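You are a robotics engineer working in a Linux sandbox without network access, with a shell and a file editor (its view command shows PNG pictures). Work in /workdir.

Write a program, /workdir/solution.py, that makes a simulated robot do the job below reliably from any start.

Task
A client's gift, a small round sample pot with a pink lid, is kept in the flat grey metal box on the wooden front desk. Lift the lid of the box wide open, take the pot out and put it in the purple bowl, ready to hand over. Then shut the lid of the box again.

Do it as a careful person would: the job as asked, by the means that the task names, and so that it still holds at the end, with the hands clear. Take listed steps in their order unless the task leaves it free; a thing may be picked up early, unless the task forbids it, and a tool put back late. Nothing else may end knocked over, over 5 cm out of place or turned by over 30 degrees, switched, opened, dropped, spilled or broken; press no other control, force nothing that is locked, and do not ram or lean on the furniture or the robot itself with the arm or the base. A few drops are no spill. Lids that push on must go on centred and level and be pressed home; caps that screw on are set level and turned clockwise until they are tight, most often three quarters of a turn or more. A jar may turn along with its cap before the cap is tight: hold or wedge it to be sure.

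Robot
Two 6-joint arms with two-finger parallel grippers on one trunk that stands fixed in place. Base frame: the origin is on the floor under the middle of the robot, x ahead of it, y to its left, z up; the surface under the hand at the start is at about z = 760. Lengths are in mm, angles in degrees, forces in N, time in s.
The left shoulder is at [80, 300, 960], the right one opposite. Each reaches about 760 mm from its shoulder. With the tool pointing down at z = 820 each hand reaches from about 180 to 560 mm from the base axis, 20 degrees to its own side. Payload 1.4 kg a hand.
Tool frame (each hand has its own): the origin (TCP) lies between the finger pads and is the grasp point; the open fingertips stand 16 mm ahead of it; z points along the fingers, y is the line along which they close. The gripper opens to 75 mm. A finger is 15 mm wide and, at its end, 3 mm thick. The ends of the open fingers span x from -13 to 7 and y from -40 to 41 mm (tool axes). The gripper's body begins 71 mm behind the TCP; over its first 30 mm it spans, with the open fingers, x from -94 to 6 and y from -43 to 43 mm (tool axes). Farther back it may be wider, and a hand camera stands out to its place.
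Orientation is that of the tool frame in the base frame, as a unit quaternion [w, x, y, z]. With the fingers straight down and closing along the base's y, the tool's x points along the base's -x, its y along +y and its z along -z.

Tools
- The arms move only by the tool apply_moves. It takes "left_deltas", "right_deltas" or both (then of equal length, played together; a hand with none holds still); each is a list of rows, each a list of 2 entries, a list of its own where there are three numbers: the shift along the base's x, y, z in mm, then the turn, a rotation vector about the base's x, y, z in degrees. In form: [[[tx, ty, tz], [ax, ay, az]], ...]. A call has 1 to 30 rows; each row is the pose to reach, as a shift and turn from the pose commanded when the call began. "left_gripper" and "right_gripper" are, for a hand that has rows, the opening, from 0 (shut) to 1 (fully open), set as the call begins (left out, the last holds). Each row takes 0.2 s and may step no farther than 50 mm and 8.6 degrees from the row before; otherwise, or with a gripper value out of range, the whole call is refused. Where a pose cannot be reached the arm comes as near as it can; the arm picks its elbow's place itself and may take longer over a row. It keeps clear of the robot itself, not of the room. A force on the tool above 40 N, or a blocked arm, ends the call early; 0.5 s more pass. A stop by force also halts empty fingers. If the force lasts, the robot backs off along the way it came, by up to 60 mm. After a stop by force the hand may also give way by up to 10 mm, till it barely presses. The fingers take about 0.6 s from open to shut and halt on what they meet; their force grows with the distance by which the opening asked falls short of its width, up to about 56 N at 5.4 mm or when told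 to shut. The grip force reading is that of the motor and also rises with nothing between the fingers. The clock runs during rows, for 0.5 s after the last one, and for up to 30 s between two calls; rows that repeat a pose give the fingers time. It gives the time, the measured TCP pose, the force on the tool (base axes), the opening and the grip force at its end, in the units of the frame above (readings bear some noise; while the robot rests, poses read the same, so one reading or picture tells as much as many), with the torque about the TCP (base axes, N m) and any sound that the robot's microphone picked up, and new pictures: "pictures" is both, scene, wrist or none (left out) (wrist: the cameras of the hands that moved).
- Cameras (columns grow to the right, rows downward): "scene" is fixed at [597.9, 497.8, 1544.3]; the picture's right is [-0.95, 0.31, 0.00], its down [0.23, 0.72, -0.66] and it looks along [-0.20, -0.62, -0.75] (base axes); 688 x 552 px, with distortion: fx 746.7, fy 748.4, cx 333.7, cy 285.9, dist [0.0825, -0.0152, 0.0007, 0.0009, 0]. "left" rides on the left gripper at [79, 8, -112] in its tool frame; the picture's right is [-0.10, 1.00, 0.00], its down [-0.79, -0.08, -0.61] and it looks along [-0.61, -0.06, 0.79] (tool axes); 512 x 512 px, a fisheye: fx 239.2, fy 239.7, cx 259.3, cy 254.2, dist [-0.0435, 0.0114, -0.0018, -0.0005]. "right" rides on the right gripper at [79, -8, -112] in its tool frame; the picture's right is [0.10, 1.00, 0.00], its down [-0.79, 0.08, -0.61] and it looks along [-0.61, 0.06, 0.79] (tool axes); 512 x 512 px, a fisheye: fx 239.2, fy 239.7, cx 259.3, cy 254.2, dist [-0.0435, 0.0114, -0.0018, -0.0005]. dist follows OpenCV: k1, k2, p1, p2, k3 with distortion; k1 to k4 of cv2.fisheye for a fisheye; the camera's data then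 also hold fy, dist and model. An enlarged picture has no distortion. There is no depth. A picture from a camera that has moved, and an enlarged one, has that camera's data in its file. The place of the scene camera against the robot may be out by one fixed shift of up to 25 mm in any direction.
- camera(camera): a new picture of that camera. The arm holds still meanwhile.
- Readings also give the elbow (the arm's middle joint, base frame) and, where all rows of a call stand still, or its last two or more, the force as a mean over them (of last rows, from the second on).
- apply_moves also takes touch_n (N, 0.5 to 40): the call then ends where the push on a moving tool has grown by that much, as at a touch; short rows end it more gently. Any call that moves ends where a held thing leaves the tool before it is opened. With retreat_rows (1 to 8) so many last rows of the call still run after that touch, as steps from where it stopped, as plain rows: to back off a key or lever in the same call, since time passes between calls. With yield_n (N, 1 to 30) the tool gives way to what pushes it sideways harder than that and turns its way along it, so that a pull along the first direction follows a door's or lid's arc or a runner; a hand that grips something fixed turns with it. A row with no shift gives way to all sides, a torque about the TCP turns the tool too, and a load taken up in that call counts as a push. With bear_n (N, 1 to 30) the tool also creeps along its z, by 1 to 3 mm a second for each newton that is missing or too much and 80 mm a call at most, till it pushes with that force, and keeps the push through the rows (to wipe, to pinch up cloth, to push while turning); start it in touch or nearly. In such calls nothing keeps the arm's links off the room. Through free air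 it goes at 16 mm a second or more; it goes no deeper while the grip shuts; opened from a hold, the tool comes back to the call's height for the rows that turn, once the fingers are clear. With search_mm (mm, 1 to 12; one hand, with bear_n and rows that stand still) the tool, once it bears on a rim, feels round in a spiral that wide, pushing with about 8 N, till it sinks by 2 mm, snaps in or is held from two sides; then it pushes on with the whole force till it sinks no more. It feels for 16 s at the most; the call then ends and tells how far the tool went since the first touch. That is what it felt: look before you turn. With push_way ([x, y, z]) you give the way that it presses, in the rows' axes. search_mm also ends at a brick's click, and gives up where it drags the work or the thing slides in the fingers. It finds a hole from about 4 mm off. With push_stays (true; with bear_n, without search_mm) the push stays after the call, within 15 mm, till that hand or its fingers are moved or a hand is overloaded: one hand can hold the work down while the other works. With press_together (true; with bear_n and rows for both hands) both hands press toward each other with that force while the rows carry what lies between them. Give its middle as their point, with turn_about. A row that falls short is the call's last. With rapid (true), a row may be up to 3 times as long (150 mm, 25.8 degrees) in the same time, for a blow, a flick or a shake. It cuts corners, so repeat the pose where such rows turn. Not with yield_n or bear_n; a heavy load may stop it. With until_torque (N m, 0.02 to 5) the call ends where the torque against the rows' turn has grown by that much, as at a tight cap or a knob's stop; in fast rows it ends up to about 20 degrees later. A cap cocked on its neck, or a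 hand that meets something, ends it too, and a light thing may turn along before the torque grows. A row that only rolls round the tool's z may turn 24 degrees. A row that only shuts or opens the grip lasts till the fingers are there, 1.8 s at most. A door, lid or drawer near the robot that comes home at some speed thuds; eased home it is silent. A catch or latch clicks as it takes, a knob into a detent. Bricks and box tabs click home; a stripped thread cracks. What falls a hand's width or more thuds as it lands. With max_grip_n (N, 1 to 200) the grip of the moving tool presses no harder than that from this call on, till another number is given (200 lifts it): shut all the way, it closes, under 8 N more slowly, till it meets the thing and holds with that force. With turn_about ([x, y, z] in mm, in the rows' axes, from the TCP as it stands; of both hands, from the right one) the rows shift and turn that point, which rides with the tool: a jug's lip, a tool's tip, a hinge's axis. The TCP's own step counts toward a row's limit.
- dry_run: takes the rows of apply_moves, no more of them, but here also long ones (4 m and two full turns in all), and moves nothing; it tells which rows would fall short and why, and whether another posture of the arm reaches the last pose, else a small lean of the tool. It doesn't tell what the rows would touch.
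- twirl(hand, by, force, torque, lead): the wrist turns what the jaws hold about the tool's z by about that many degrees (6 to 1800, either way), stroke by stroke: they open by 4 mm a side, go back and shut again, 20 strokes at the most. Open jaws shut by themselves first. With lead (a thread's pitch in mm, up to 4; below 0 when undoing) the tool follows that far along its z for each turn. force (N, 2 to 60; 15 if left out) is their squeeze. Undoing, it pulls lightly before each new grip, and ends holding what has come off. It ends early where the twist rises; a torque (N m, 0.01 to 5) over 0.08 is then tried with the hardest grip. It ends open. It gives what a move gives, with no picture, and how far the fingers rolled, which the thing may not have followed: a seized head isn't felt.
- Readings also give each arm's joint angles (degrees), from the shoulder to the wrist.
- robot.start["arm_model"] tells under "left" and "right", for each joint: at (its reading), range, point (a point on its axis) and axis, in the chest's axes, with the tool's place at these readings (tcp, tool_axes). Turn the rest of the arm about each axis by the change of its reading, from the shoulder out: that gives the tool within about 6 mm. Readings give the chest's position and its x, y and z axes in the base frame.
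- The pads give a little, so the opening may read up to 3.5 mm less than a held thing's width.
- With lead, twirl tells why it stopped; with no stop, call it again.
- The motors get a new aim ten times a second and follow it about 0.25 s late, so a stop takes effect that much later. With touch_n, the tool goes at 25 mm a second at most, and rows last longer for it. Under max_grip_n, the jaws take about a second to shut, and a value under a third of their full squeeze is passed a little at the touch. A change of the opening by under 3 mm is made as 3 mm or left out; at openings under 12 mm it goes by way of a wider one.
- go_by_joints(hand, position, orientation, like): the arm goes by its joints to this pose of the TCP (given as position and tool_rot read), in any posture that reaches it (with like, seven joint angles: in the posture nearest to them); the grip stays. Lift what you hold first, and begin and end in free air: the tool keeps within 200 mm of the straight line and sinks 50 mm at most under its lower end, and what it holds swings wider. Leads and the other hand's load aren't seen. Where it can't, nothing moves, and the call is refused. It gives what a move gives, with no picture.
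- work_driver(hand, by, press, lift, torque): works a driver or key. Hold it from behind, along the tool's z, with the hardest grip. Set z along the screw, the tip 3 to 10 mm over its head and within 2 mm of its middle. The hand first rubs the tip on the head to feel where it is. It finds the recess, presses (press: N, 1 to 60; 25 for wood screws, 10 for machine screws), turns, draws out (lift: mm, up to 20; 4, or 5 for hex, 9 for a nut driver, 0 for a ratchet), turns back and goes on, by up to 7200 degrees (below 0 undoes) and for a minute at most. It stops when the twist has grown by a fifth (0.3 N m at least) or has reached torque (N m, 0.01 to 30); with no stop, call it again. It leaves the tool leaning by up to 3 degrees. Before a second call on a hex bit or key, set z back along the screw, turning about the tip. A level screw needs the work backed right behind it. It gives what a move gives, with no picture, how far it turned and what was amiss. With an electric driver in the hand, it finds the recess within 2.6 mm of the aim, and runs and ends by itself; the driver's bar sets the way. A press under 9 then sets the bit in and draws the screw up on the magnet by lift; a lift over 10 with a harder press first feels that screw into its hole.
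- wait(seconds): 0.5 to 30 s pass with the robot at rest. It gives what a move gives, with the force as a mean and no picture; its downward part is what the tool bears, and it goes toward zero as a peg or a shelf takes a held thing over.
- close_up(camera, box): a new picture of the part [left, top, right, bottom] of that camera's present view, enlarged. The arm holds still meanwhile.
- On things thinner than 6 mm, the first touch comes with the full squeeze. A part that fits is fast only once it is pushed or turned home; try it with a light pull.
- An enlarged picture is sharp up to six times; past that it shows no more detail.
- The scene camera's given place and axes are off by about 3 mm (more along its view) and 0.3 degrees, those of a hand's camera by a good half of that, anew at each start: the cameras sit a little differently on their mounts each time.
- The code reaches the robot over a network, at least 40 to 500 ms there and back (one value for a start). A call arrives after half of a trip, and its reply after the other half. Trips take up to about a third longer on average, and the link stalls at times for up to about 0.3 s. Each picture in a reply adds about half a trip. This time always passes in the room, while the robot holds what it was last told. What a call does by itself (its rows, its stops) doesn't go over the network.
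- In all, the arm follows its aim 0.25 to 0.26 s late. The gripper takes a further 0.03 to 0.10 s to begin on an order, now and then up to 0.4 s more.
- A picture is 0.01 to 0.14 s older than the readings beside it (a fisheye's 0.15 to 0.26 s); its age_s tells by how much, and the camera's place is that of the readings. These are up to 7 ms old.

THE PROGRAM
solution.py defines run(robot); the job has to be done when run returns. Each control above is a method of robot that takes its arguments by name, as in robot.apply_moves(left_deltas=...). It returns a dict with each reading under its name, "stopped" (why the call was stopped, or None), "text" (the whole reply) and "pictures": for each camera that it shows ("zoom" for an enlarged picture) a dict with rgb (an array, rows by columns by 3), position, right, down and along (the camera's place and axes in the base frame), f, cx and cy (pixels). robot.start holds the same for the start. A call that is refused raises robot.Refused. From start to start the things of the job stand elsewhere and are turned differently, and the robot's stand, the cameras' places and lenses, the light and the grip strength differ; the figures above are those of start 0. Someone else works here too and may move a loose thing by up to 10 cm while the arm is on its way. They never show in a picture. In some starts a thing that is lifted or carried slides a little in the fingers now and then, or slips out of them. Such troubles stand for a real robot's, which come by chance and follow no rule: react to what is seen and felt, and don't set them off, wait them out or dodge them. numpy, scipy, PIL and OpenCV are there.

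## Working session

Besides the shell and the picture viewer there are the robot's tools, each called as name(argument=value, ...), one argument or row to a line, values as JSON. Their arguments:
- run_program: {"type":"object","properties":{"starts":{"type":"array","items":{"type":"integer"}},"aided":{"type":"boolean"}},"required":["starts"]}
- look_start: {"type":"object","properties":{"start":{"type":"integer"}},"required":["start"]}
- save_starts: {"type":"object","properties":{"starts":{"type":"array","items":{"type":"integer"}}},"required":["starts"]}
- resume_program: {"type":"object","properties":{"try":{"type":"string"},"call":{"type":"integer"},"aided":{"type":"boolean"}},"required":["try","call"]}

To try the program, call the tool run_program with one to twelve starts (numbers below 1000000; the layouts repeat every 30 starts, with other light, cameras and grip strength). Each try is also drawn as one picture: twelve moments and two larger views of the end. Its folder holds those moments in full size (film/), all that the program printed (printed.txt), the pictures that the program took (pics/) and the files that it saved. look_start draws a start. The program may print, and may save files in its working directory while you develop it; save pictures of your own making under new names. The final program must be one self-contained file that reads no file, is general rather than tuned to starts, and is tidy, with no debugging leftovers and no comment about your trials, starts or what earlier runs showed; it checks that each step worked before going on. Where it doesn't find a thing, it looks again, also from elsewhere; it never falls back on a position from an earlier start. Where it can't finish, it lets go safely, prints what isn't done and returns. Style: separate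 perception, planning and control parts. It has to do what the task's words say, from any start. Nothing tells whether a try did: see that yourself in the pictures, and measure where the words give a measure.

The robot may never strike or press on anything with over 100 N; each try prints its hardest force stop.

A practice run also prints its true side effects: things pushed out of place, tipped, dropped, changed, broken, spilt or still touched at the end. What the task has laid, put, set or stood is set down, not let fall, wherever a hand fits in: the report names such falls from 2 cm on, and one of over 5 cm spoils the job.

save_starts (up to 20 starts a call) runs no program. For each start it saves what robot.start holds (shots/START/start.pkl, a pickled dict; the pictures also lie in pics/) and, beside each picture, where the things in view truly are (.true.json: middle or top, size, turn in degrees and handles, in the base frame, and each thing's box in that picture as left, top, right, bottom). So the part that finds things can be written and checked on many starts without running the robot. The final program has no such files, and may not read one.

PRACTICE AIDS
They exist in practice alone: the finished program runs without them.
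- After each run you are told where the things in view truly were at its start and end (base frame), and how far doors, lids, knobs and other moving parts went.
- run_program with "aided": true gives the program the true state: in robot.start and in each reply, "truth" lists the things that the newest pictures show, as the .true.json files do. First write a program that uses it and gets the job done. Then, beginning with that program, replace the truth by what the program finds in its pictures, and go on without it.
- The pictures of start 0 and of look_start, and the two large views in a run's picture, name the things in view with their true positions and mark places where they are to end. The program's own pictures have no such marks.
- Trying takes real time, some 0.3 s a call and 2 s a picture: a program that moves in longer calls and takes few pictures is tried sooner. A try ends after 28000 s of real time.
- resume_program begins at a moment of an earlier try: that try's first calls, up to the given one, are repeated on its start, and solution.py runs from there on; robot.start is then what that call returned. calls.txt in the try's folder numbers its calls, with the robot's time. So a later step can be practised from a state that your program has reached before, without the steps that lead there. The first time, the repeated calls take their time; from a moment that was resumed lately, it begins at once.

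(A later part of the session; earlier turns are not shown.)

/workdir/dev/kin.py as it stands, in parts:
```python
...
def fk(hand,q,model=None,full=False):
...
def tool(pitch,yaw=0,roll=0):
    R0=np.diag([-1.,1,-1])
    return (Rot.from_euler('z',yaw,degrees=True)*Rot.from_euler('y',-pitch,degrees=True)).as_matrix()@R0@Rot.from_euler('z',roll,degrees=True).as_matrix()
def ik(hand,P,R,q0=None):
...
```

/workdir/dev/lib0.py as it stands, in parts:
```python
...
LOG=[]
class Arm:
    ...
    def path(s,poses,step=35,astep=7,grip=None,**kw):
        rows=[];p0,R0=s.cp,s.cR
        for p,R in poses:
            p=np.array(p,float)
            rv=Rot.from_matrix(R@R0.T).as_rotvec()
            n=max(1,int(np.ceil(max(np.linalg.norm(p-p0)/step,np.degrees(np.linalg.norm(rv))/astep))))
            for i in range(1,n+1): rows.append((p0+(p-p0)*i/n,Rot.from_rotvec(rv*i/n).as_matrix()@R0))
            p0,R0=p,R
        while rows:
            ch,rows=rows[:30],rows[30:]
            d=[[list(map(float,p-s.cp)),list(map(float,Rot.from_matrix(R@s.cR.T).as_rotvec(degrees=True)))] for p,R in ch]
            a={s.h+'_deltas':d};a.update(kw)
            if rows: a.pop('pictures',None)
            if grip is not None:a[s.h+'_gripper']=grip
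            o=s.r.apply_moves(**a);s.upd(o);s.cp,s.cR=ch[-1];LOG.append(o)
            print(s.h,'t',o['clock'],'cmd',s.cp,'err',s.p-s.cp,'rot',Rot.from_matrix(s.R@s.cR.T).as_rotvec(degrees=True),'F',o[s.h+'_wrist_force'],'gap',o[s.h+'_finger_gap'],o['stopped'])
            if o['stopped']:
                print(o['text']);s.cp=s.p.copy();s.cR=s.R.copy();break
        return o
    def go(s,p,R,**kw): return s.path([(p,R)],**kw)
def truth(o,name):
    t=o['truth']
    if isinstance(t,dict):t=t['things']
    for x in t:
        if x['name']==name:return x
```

View /workdir/dev/m1.png

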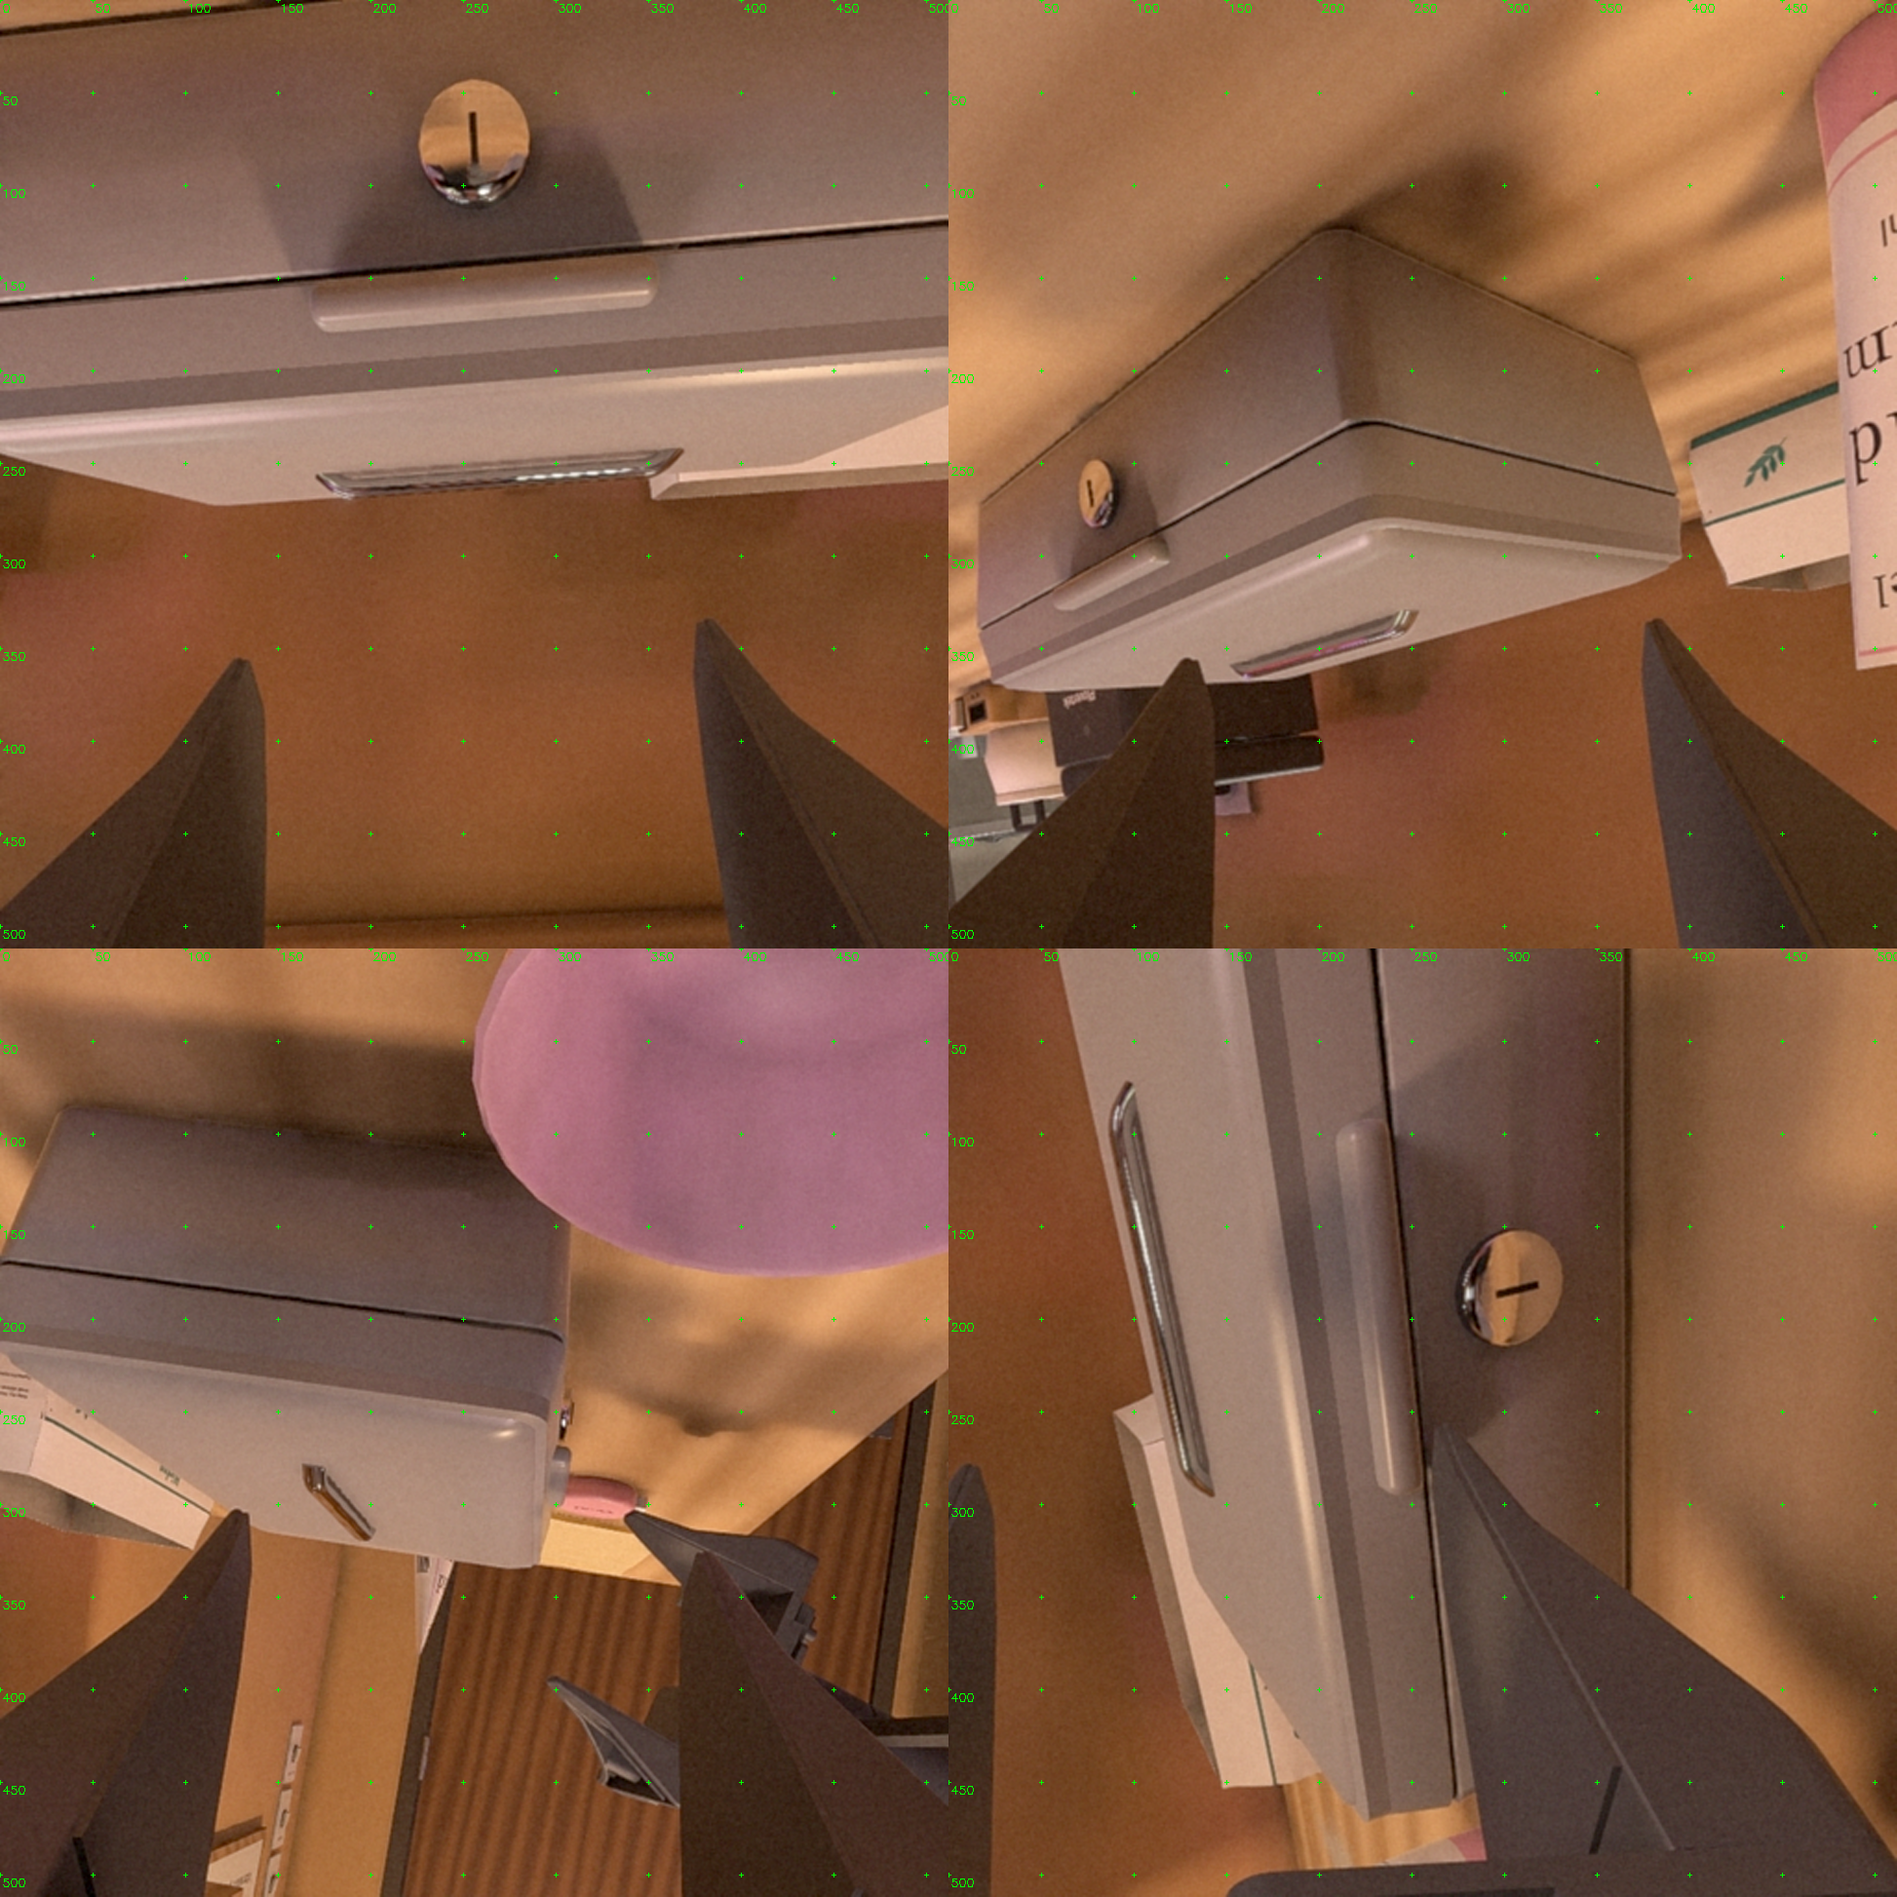

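```bash
cd /workdir; cat > dev/ba.py <<'E'
import json,numpy as np,cv2,sys
from scipy.optimize import least_squares
from scipy.spatial.transform import Rotation as Rot
np.set_printoptions(precision=2,suppress=True,linewidth=200)
S=1.9*1932/1946
F=['runs/002_start0/pics/005_zoom','runs/002_start0/pics/011_zoom','runs/003_start0/pics/008_zoom','runs/003_start0/pics/009_zoom']
OFF=[(0,0),(966,0),(0,966),(966,966)]
picks=[
 dict(Fb=[(0,33),(330,4)],Fs=[(0,310),(480,268),(960,227)],F1=[(0,397),(500,358),(960,321)],F2=[(0,428),(500,390),(960,353)],s0=[(481,115)],s1=[(483,166)],hR=[(323,486)],hL=[(695,458)],lk=[(427,143),(540,143),(483,81)],lb=[(484,211)]),
 dict(Fb=[(1000,512),(1170,376),(1340,240)],Lb=[(1390,238),(1530,305),(1665,366)],Fs=[(1000,639),(1250,502),(1370,435)],Ls=[(1420,432),(1560,467),(1705,503)],F1=[(1003,671),(1380,508)],L1=[(1420,504),(1708,551)],F2=[(1008,690),(1390,531)],L2=[(1430,529),(1711,568)],s0=[(1109,489)],s1=[(1111,516)],vBL=[(1668,370),(1706,503)],vFR=[(998,520),(998,640)],hR=[(1256,680)],hL=[(1443,623)],cFL=[(1395,429)]),
 dict(Rb=[(80,1129),(450,1167)],Rs=[(5,1286),(300,1322),(560,1357)],R1=[(10,1352),(550,1421)],R2=[(5,1378),(540,1440)],vBR=[(60,1140),(3,1283)],hR=[(320,1493)],hL=[(378,1563)],vFR=[(574,1365),(580,1260)]),
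 dict(Fb=[(1658,970),(1660,1600)],Fs=[(1401,970),(1446,1450),(1482,1825)],F1=[(1296,970),(1430,1845)],F2=[(1259,970),(1393,1845)],s1=[(1523,1318)],s0=[(1567,1309)],hR=[(1152,1103)],hL=[(1234,1523)],lk=[(1591,1300),(1548,1253),(1535,1371)],lb=[(1483,1320)])]
names=['a','r','z1','z2','i2','lx','lz','sl','lr','hx','hy','hz','zb']
x0=np.array([82,8,68,76,1,4,32,5,11,0,55,80,0.5])
cams=[json.load(open(f+'.json')) for f in F]
def cam(i,d):
    c=cams[i];R=np.array([c['right'],c['down'],c['along']]).T
    u,_,v=np.linalg.svd(R);R=u@v
    return Rot.from_rotvec(d[:3],degrees=True).as_matrix()@R,np.array(c['position'])-[582,121,760]+d[3:]
def proj(i,d,P):
    R,t=cam(i,d);Q=(np.atleast_2d(P)-t)@R;c=cams[i];return Q[:,:2]/Q[:,2:]*c['f']+[c['cx'],c['cy']]
def res(x):
    m=dict(zip(names,x));a=m['a'];b=125;out=[]
    Z=dict(b=m['zb'],s=53.5);Z['1']=m['z1'];Z['2']=m['z2']
    for i,pk in enumerate(picks):
        d=x[len(names)+6*i:][:6]
        for k,pts in pk.items():
            uv=(np.array(pts,float)-OFF[i])/S-.5
            def line(A,B):
                p,q=proj(i,d,[A,B]);n=np.array([-(q-p)[1],(q-p)[0]]);n/=np.linalg.norm(n);return list((uv-p)@n)
            def curve(P):
                q=proj(i,d,P);r=[]
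                for u in uv:
                    j=np.argmin(np.linalg.norm(q[:-1]-u,axis=1));t=q[j+1]-q[j];r.append((t[0]*(u-q[j])[1]-t[1]*(u-q[j])[0])/np.linalg.norm(t))
                return r
            th=np.linspace(0,2*np.pi,200)
            if k[0] in 'FLR':
                z=Z[k[1]];ins=m['i2'] if k[1]=='2' else 0
                out+=line([-a+ins,-100,z],[-a+ins,100,z]) if k[0]=='F' else line([-60,(b-ins)*(1 if k[0]=='L' else -1),z],[60,(b-ins)*(1 if k[0]=='L' else -1),z])
            elif k[0] in 'vc':
                c=np.array([(a-m['r'])*(-1 if k[1]=='F' else 1),(b-m['r'])*(1 if k[2]=='L' else -1)])
                if k[0]=='c': out+=curve(np.c_[c[0]+m['r']*np.cos(th/4+np.pi/2),c[1]+m['r']*np.sin(th/4+np.pi/2),0*th+53.5]);continue
                t=cam(i,d)[1][:2];v=c-t;v/=np.linalg.norm(v);n=np.array([-v[1],v[0]]);n*=np.sign(n@c);p=c+n*m['r']
                out+=line([*p,0],[*p,53])
            elif k[0]=='s': out+=list((proj(i,d,[-a-m['lx'],0,m['lz']+m['sl']*(1 if k[1]=='1' else -1)])-uv).ravel())
            elif k[0]=='h': out+=list((proj(i,d,[m['hx'],m['hy']*(1 if k[1]=='L' else -1),m['hz']])-uv).ravel()*.3)
            elif k[0]=='l': out+=curve(np.c_[0*th-a-(m['lx']-.7 if k=='lk' else 0),m['lr']*np.cos(th),m['lz']+m['lr']*np.sin(th)])
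        out+=list(d[:3]/10)+list(d[3:]/20)
    return np.array(out)
s=least_squares(res,np.r_[x0,np.zeros(24)],loss='soft_l1')
print(dict(zip(names,np.round(s.x,2).tolist())));print(s.x[len(names):].reshape(4,6));print(np.sqrt(np.mean(s.fun**2)),abs(s.fun).max())
np.save('dev/ba.npy',s.x)
def back(i,uv,axis,val):
    d=s.x[len(names)+6*i:][:6];R,t=cam(i,d);c=cams[i];u=(np.array(uv,float)-OFF[i])/S-.5
    r=R@np.r_[(u-[c['cx'],c['cy']])/c['f'],1];return t+r*(val-t[axis])/r[axis]
a=s.x[0]
print('tab front from side',back(2,(581,1480),1,-33),back(2,(570,1473),1,-33),back(2,(561,1490),1,-33),'lock',back(2,(584,1432),1,0))
print('tab ends',back(0,(318,315),0,-a-5),back(0,(668,283),0,-a-5),'top at wall',back(0,(500,326),0,-a),'bottom',back(0,(500,271),0,-a-8))
print('tab D',back(3,(1385,1140),0,-a-5),back(3,(1425,1521),0,-a-5),back(3,(1380,1330),0,-a),back(3,(1432,1330),0,-a-8))
print('handle top',back(0,(500,496),0,2),back(0,(360,505),0,2),back(0,(665,481),0,2))
print('top sil',back(0,(220,514),2,80),back(0,(100,487),2,80),back(0,(300,511),2,80),back(1,(1660,596),2,80),back(1,(1500,642),2,80),back(1,(1100,700),2,80),back(2,(400,1579),2,80),back(2,(130,1480),2,80))
E
python3 dev/ba.py
```

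```text
{'a': 79.47, 'r': 7.93, 'z1': 70.66, 'z2': 75.99, 'i2': 2.61, 'lx': 4.53, 'lz': 33.34, 'sl': 4.39, 'lr': 10.45, 'hx': 2.67, 'hy': 55.13, 'hz': 82.97, 'zb': 5.86}
[[-0.48 -3.38  0.53  3.43 -6.5   1.63]
 [ 1.23 -4.27 -0.35  4.02  5.26  3.51]
 [-1.35 -5.02  2.07  9.53  4.63 -0.2 ]
 [ 0.48 -4.8  -0.11 -3.33 -3.08  2.27]]
1.735251211565711 10.068877020777341
tab front from side [-85.36 -33.    57.57] [-81.08 -33.    55.56] [-78.84 -33.    62.15] lock [-82.97   0.    28.27]
tab ends [-84.47 -34.13  61.28] [-84.47  33.9   60.72] top at wall [-79.47   1.29  64.63] bottom [-87.47   1.85  57.08]
tab D [-84.47 -34.74  61.25] [-84.47  33.89  61.87] [-79.47  -3.49  64.29] [-87.47  -2.76  57.72]
handle top [ 2.   -1.27 89.8 ] [  2.   -43.04  89.49] [ 2.   47.21 88.92]
top sil [  99.65 -116.21   80.  ] [  -6.14 -117.1    80.  ] [111.48 -85.98  80.  ] [88.87 96.7  80.  ] [98.58  5.96 80.  ] [ -31.55 -134.23   80.  ] [  1.53 105.61  80.  ] [ 81.43 -32.    80.  ]
```

```bash
cd /workdir; cat >> dev/ba.py <<'E'
r=s.fun;j=0
for i,pk in enumerate(picks):
    for k,pts in pk.items():
        n=len(pts)*(2 if k[0] in 'sh' else 1);print(i,k,r[j:j+n],end=' | ');j+=n
    j+=6;print()
E
python3 dev/ba.py | tail -4; cat runs/002_start0/pics/005_zoom.json runs/002_start0/pics/011_zoom.json runs/003_start0/pics/00[89]_zoom.json
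```

```text
0 Fb [-1.43  0.56] | 0 Fs [1.42 0.62 0.36] | 0 F1 [-0.54 -0.18 -0.44] | 0 F2 [-0.09  0.36 -0.31] | 0 s0 [ 0.08 -0.14] | 0 s1 [0.63 0.46] | 0 hR [-0.77 -0.09] | 0 hL [-0.57  0.01] | 0 lk [-0.32 -0.96  0.53] | 0 lb [0.57] | 
1 Fb [0.13 0.09 0.06] | 1 Lb [-0.15  0.98  0.34] | 1 Fs [ 1.21  0.55 -0.34] | 1 Ls [-0.78 -0.73 -0.81] | 1 F1 [-3.38  0.53] | 1 L1 [1.12 0.21] | 1 F2 [-0.77  0.25] | 1 L2 [-0.01 -0.05] | 1 s0 [0.14 0.05] | 1 s1 [ 1.1  -0.17] | 1 vBL [ 5.38 -4.45] | 1 vFR [-8.44  0.55] | 1 hR [ 0.17 -0.71] | 1 hL [-1.22 -0.2 ] | 1 cFL [0.77] | 
2 Rb [ 0.05 -0.07] | 2 Rs [ 1.45  1.22 -0.7 ] | 2 R1 [-0.56 -0.67] | 2 R2 [-2.76  1.17] | 2 vBR [-10.07   4.73] | 2 hR [-0.74  0.95] | 2 hL [-0.01  0.24] | 2 vFR [-1.67  3.93] | 
3 Fb [-0.13 -0.13] | 3 Fs [-1.23  0.46  1.34] | 3 F1 [ 0.47 -6.19] | 3 F2 [ 0.1  -0.06] | 3 s1 [0.47 0.45] | 3 s0 [-0.43 -0.36] | 3 hR [-0.32 -0.4 ] | 3 hL [ 0.29 -0.18] | 3 lk [ 0.94 -0.61 -0.56] | 3 lb [0.45] | 
{"position": [307.7, 128.1, 873.2], "right": [0.0483, 0.9963, 0.0718], "down": [-0.1429, -0.0643, 0.9877], "along": [0.9886, -0.058, 0.1393], "f": 470.1, "cx": 253.7, "cy": 404.1, "age_s": 0.23}{"position": [349.2, 384.2, 890.5], "right": [0.683, 0.7264, 0.0761], "down": [-0.0213, -0.0844, 0.9962], "along": [0.7301, -0.682, -0.0422], "f": 470.1, "cx": 253.7, "cy": 404.1, "age_s": 0.234}{"position": [481.1, -238.8, 914.8], "right": [-0.99, 0.1216, -0.0705], "down": [-0.064, 0.0567, 0.9963], "along": [0.1252, 0.991, -0.0483], "f": 483.1, "cx": 253.7, "cy": 378.5, "age_s": 0.224}{"position": [343.8, 91.2, 885.8], "right": [-0.3138, 0.1842, -0.9315], "down": [-0.3285, 0.8993, 0.2886], "along": [0.8908, 0.3966, -0.2216], "f": 479.5, "cx": 137.7, "cy": 328.1, "age_s": 0.238}
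```

```bash
cd /workdir; python3 - <<'E'
s=open('dev/ba.py').read()
s=s.replace("'hz','zb']","'hz','zb','ib','i1']").replace("80,0.5])","80,0.5,3,0])")
s=s.replace("ins=m['i2'] if k[1]=='2' else 0","ins={'2':m['i2'],'1':m['i1'],'b':m['ib'],'s':0}[k[1]]")
s=s.replace("out+=line([*p,0],[*p,53])","out+=line([*(p-np.sign(c)*m['ib']),0],[*p,53])")
s=s.replace("(1430,1845)","(1441,1845)").replace("F1=[(1296,970),(1441,1845)]","F1=[(1296,970),(1404,1700)]")
s=s.replace("    return np.array(out)","    return np.r_[out,(m['zb']-.5)*3]")
open('dev/ba.py','w').write(s)
E
python3 dev/ba.py
```

```text
{'a': 83.12, 'r': 6.63, 'z1': 70.25, 'z2': 76.37, 'i2': 2.03, 'lx': 4.52, 'lz': 32.87, 'sl': 4.47, 'lr': 10.65, 'hx': 0.45, 'hy': 55.89, 'hz': 82.98, 'zb': 0.81, 'ib': 5.68, 'i1': 1.82}
[[-0.6  -2.71  0.03 -2.4  -4.67  4.69]
 [ 1.36 -4.34 -0.26 -0.23  4.91  3.81]
 [-1.32 -4.93  2.24  7.67 -1.22  2.09]
 [ 0.42 -4.75 -0.16 -9.17 -3.31  3.37]]
0.7747225126977586 4.19392548422972
tab front from side [-88.26 -33.    58.22] [-83.9  -33.    56.18] [-81.61 -33.    62.88] lock [-85.99   0.    28.62]
tab ends [-88.12 -34.63  61.29] [-88.12  34.43  60.78] top at wall [-83.12   1.34  64.7 ] bottom [-91.12   1.97  57.07]
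tab D [-88.12 -35.21  61.26] [-88.12  34.37  61.85] [-83.12  -3.54  64.34] [-91.12  -2.77  57.64]
handle top [ 2.   -1.97 89.04] [  2.   -44.74  88.77] [ 2.   47.54 88.1 ]
top sil [  82.48 -114.46   80.  ] [ -12.07 -118.26   80.  ] [ 92.41 -84.71  80.  ] [86.72 96.09 80.  ] [95.48  5.8  80.  ] [ -36.35 -131.44   80.  ] [  0.99 114.36  80.  ] [ 83.37 -28.06  80.  ]
0 Fb [-0.78  1.9 ] | 0 Fs [0.74 0.22 0.23] | 0 F1 [-0.24  0.2   0.02] | 0 F2 [-0.13  0.32 -0.35] | 0 s0 [0.07 0.13] | 0 s1 [0.57 0.6 ] | 0 hR [-0.32  0.21] | 0 hL [-0.18  0.37] | 0 lk [-0.29 -0.91  0.19] | 0 lb [0.74] | 
1 Fb [0.13 0.24 0.36] | 1 Lb [-0.3   0.82  0.17] | 1 Fs [ 0.87  0.46 -0.31] | 1 Ls [-0.57 -0.53 -0.63] | 1 F1 [-4.19 -0.16] | 1 L1 [ 0.58 -0.06] | 1 F2 [-1.35  0.01] | 1 L2 [-0.02  0.05] | 1 s0 [-0.05 -0.55] | 1 s1 [ 0.97 -0.54] | 1 vBL [-0.8   0.45] | 1 vFR [ 0.15 -0.42] | 1 hR [ 0.4  -0.61] | 1 hL [-0.55 -0.28] | 1 cFL [0.17] | 
2 Rb [-0.06 -0.12] | 2 Rs [ 1.86  1.6  -0.35] | 2 R1 [-0.41 -0.67] | 2 R2 [-3.01  0.73] | 2 vBR [-0.06 -0.01] | 2 hR [-0.29  0.51] | 2 hL [ 0.2  -0.14] | 2 vFR [ 0.37 -0.29] | 
3 Fb [-0.17 -0.23] | 3 Fs [-1.42  0.2   1.02] | 3 F1 [ 0.32 -3.41] | 3 F2 [ 0.36 -0.14] | 3 s1 [0.56 0.44] | 3 s0 [-0.27 -0.37] | 3 hR [-0.17 -0.36] | 3 hL [ 0.36 -0.21] | 3 lk [ 1.18 -0.47 -0.44] | 3 lb [0.34] | 
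```

```bash
cd /workdir; cat > dev/reach.py <<'E'
import sys;sys.path.insert(0,'dev')
from kin import *
np.set_printoptions(precision=0,suppress=True,linewidth=200)
for roll in(-90,90):
  for yaw in (-30,-15,0,15,30):
    for pit in (70,78,85):
        out=[]
        for bx,by in((480,171),(480,71),(530,171),(580,171),(580,71)):
            R=tool(pit,yaw,roll);P=np.array([bx-81-20,by,810.])-R@[0,0,16]
            q,e=ik('left',P,R,[20,40,0,140,-70,100,-roll*.9]);p,r,pts=fk('left',q,full=True)
            out.append('%s%s'%(q[3:],'' if e<1 else 'X%d'%e)+(' w%s'%pts[4] if (bx,by)==(480,171) else ''))
        print(roll,yaw,pit,*out)
E
python3 dev/reach.py
```

```text
-90 -30 70 [166. -88.  62.  77.]X14 w[196. 298. 919.] [161. -88.  89.  89.]X11 [156. -87.  63.  79.] [145. -76.  63.  79.] [141. -75.  80.  86.]
-90 -30 78 [164. -88.  57.  76.]X37 w[204. 304. 917.] [160. -88.  88.  88.]X36 [154. -88.  59.  79.]X23 [144. -88.  60.  82.]X8 [140. -88.  79.  87.]X6
-90 -30 85 [162. -88.  52.  75.]X58 w[212. 311. 914.] [159. -88.  86.  87.]X58 [152. -88.  55.  78.]X44 [142. -88.  57.  82.]X29 [138. -88.  78.  87.]X28
-90 -15 70 [171. -88.  89.  89.]X25 w[175. 271. 933.] [162. -88. 115. 100.]X7 [161. -88.  86.  88.]X11 [151. -85.  84.  88.] [143. -77. 102.  95.]
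-90 -15 78 [171. -88.  88.  88.]X50 w[178. 271. 935.] [160. -88. 119. 100.]X32 [160. -88.  85.  87.]X36 [150. -88.  83.  88.]X20 [143. -88. 103.  93.]X9
-90 -15 85 [170. -88.  87.  87.]X72 w[181. 272. 937.] [159. -88. 123. 100.]X53 [159. -88.  83.  86.]X58 [148. -88.  82.  87.]X43 [141. -88. 104.  93.]X31
-90 0 70 [171. -88. 120. 104.]X19 w[160. 239. 929.] [158. -78. 137. 113.] [162. -88. 112.  99.]X9 [152. -85. 108.  97.] [141. -70. 124. 104.]
-90 0 78 [170. -88. 127. 105.]X43 w[159. 228. 927.] [156. -88. 143. 110.]X12 [161. -88. 116.  99.]X33 [151. -88. 110.  96.]X21 [141. -88. 127.  99.]
-90 0 85 [168. -88. 136. 107.]X63 w[157. 216. 923.] [153. -88. 149. 110.]X32 [160. -88. 120.  99.]X55 [150. -88. 112.  95.]X43 [139. -88. 130.  98.]X22
-90 15 70 [167. -84. 142. 118.] w[157. 211. 914.] [152. -71. 151. 118.]X27 [159. -80. 135. 112.] [149. -74. 130. 108.] [134. -53. 143. 118.]X2
-90 15 78 [164. -88. 151. 118.]X16 w[155. 199. 901.] [149. -78. 160. 118.]X9 [157. -88. 141. 109.]X15 [148. -88. 134. 103.]X7 [134. -72. 148. 110.]
-90 15 85 [161. -88. 158. 118.]X33 w[154. 187. 892.] [146. -88. 165. 113.]X4 [154. -88. 147. 110.]X34 [146. -88. 138. 103.]X28 [132. -88. 150. 101.]X4
-90 30 70 [161. -85. 154. 118.]X37 w[168. 195. 897.] [144. -74. 166. 118.]X61 [153. -71. 150. 118.]X24 [142. -60. 147. 118.]X14 [128. -54. 156. 118.]X37
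-90 30 78 [157. -88. 164. 118.]X20 w[166. 179. 880.] [140. -76. 174. 118.]X39 [150. -79. 158. 118.]X6 [141. -71. 154. 116.] [125. -58. 163. 118.]X17
-90 30 85 [154. -88. 171. 118.]X10 w[166. 166. 868.] [137. -77. 178. 118.]X20 [147. -88. 164. 113.]X6 [139. -88. 157. 106.]X6 [122. -64. 168. 115.]
90 -30 70 [171. -88.  89. -90.]X25 w[163. 243. 933.] [158. -88. 110. -82.]X4 [162. -88.  83. -93.]X12 [152. -86.  79. -94.] [142. -76.  96. -88.]
90 -30 78 [171. -88.  89. -89.]X50 w[165. 242. 935.] [156. -88. 113. -81.]X28 [161. -88.  82. -92.]X37 [151. -88.  78. -93.]X22 [141. -88.  96. -88.]X7
90 -30 85 [170. -88.  90. -88.]X72 w[167. 240. 937.] [154. -88. 117. -81.]X50 [161. -88.  81. -91.]X59 [150. -88.  77. -93.]X44 [139. -88.  98. -88.]X29
90 -15 70 [167. -88. 116. -78.]X15 w[159. 209. 921.] [151. -76. 130. -72.] [159. -88. 108. -83.]X5 [150. -83. 102. -86.] [136. -68. 116. -80.]
90 -15 78 [165. -88. 121. -76.]X39 w[161. 199. 918.] [149. -88. 134. -76.]X9 [157. -88. 111. -82.]X30 [148. -88. 104. -86.]X18 [135. -85. 118. -84.]
90 -15 85 [163. -88. 126. -75.]X59 w[162. 189. 915.] [146. -88. 138. -76.]X30 [155. -88. 114. -81.]X52 [147. -88. 106. -85.]X40 [133. -88. 121. -84.]X17
90 0 70 [160. -81. 136. -68.] w[166. 176. 909.] [140. -52. 146. -58.] [152. -78. 128. -73.] [143. -72. 123. -77.] [126. -54. 134. -69.]
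90 0 78 [157. -88. 141. -70.]X16 w[164. 168. 894.] [140. -75. 150. -68.] [150. -88. 132. -76.]X12 [142. -88. 125. -81.]X3 [126. -72. 137. -77.]
90 0 85 [155. -88. 146. -70.]X36 w[165. 157. 888.] [137. -88. 153. -76.]X8 [148. -88. 136. -76.]X33 [139. -88. 128. -81.]X24 [124. -88. 139. -84.]
90 15 70 [148. -51. 150. -50.] w[192. 127. 923.] [123. -16. 157. -33.] [141. -55. 145. -59.] [132. -54. 140. -65.] [112. -30. 148. -54.]
90 15 78 [148. -75. 156. -62.] w[181. 134. 886.] [125. -36. 163. -44.] [141. -77. 149. -69.] [133. -74. 143. -73.] [113. -51. 153. -65.]
90 15 85 [146. -88. 160. -69.]X10 w[178. 131. 863.] [126. -68. 168. -66.] [139. -88. 152. -75.]X10 [130. -88. 146. -81.]X5 [112. -73. 156. -79.]
90 30 70 [130.  -7. 159. -21.] w[238.  67. 942.] [ 97.  35. 160.   4.] [125. -20. 156. -36.] [118. -25. 153. -46.] [ 89.  10. 158. -27.]
90 30 78 [131. -21. 167. -27.] w[227.  70. 914.] [ 93.  41. 168.  11.] [128. -41. 163. -47.] [120. -47. 158. -58.] [ 93.  -8. 165. -37.]
90 30 85 [134. -53. 173. -48.] w[212.  87. 876.] [ 83.  60. 174.  29.] [128. -73. 167. -68.] [119. -73. 162. -75.] [ 97. -40. 170. -60.]
```

```bash
cd /workdir; cat > dev/e5.py <<'E'
def run(robot):
    lid=truth(robot.start,'cash box lid');H=np.array(lid['handles'][0]);C=np.array(lid['pivot'])
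    L=Arm(robot,'left')
    L.go([380,300,1000],tool(0))
    L.go([400,110,1040],tool(20),pictures='both')
    L.go([H[0]-30,H[1],970],tool(35),pictures='wrist')
    Rt=tool(70,0,90);tip=np.array([0,-37.5,16])
    def at(P,R=Rt): return (np.array(P)-R@tip,R)
    y=H[1]+22
    L.path([at([H[0]-20,y,890])],pictures='wrist')
    L.path([at([H[0]-25,y,810])],pictures='both')
    L.path([at([H[0]-25,y,810])]*3,grip=0,pictures='wrist')
    L.path([at([H[0]-20,y,890])],grip=1)
    L.go([H[0]+20,H[1]+20,980],tool(20),pictures='wrist')
    L.go([430,-60,960],tool(20,-30),pictures='wrist')
    pickle.dump(LOG,open('log.pkl','wb'))
E
cat dev/lib0.py dev/e5.py | sed "s/^            print(s.h,'t'/            if abs(s.p-s.cp).max()>9:print(s.h,'t'/" > solution.py
```

```text
(no output)
```

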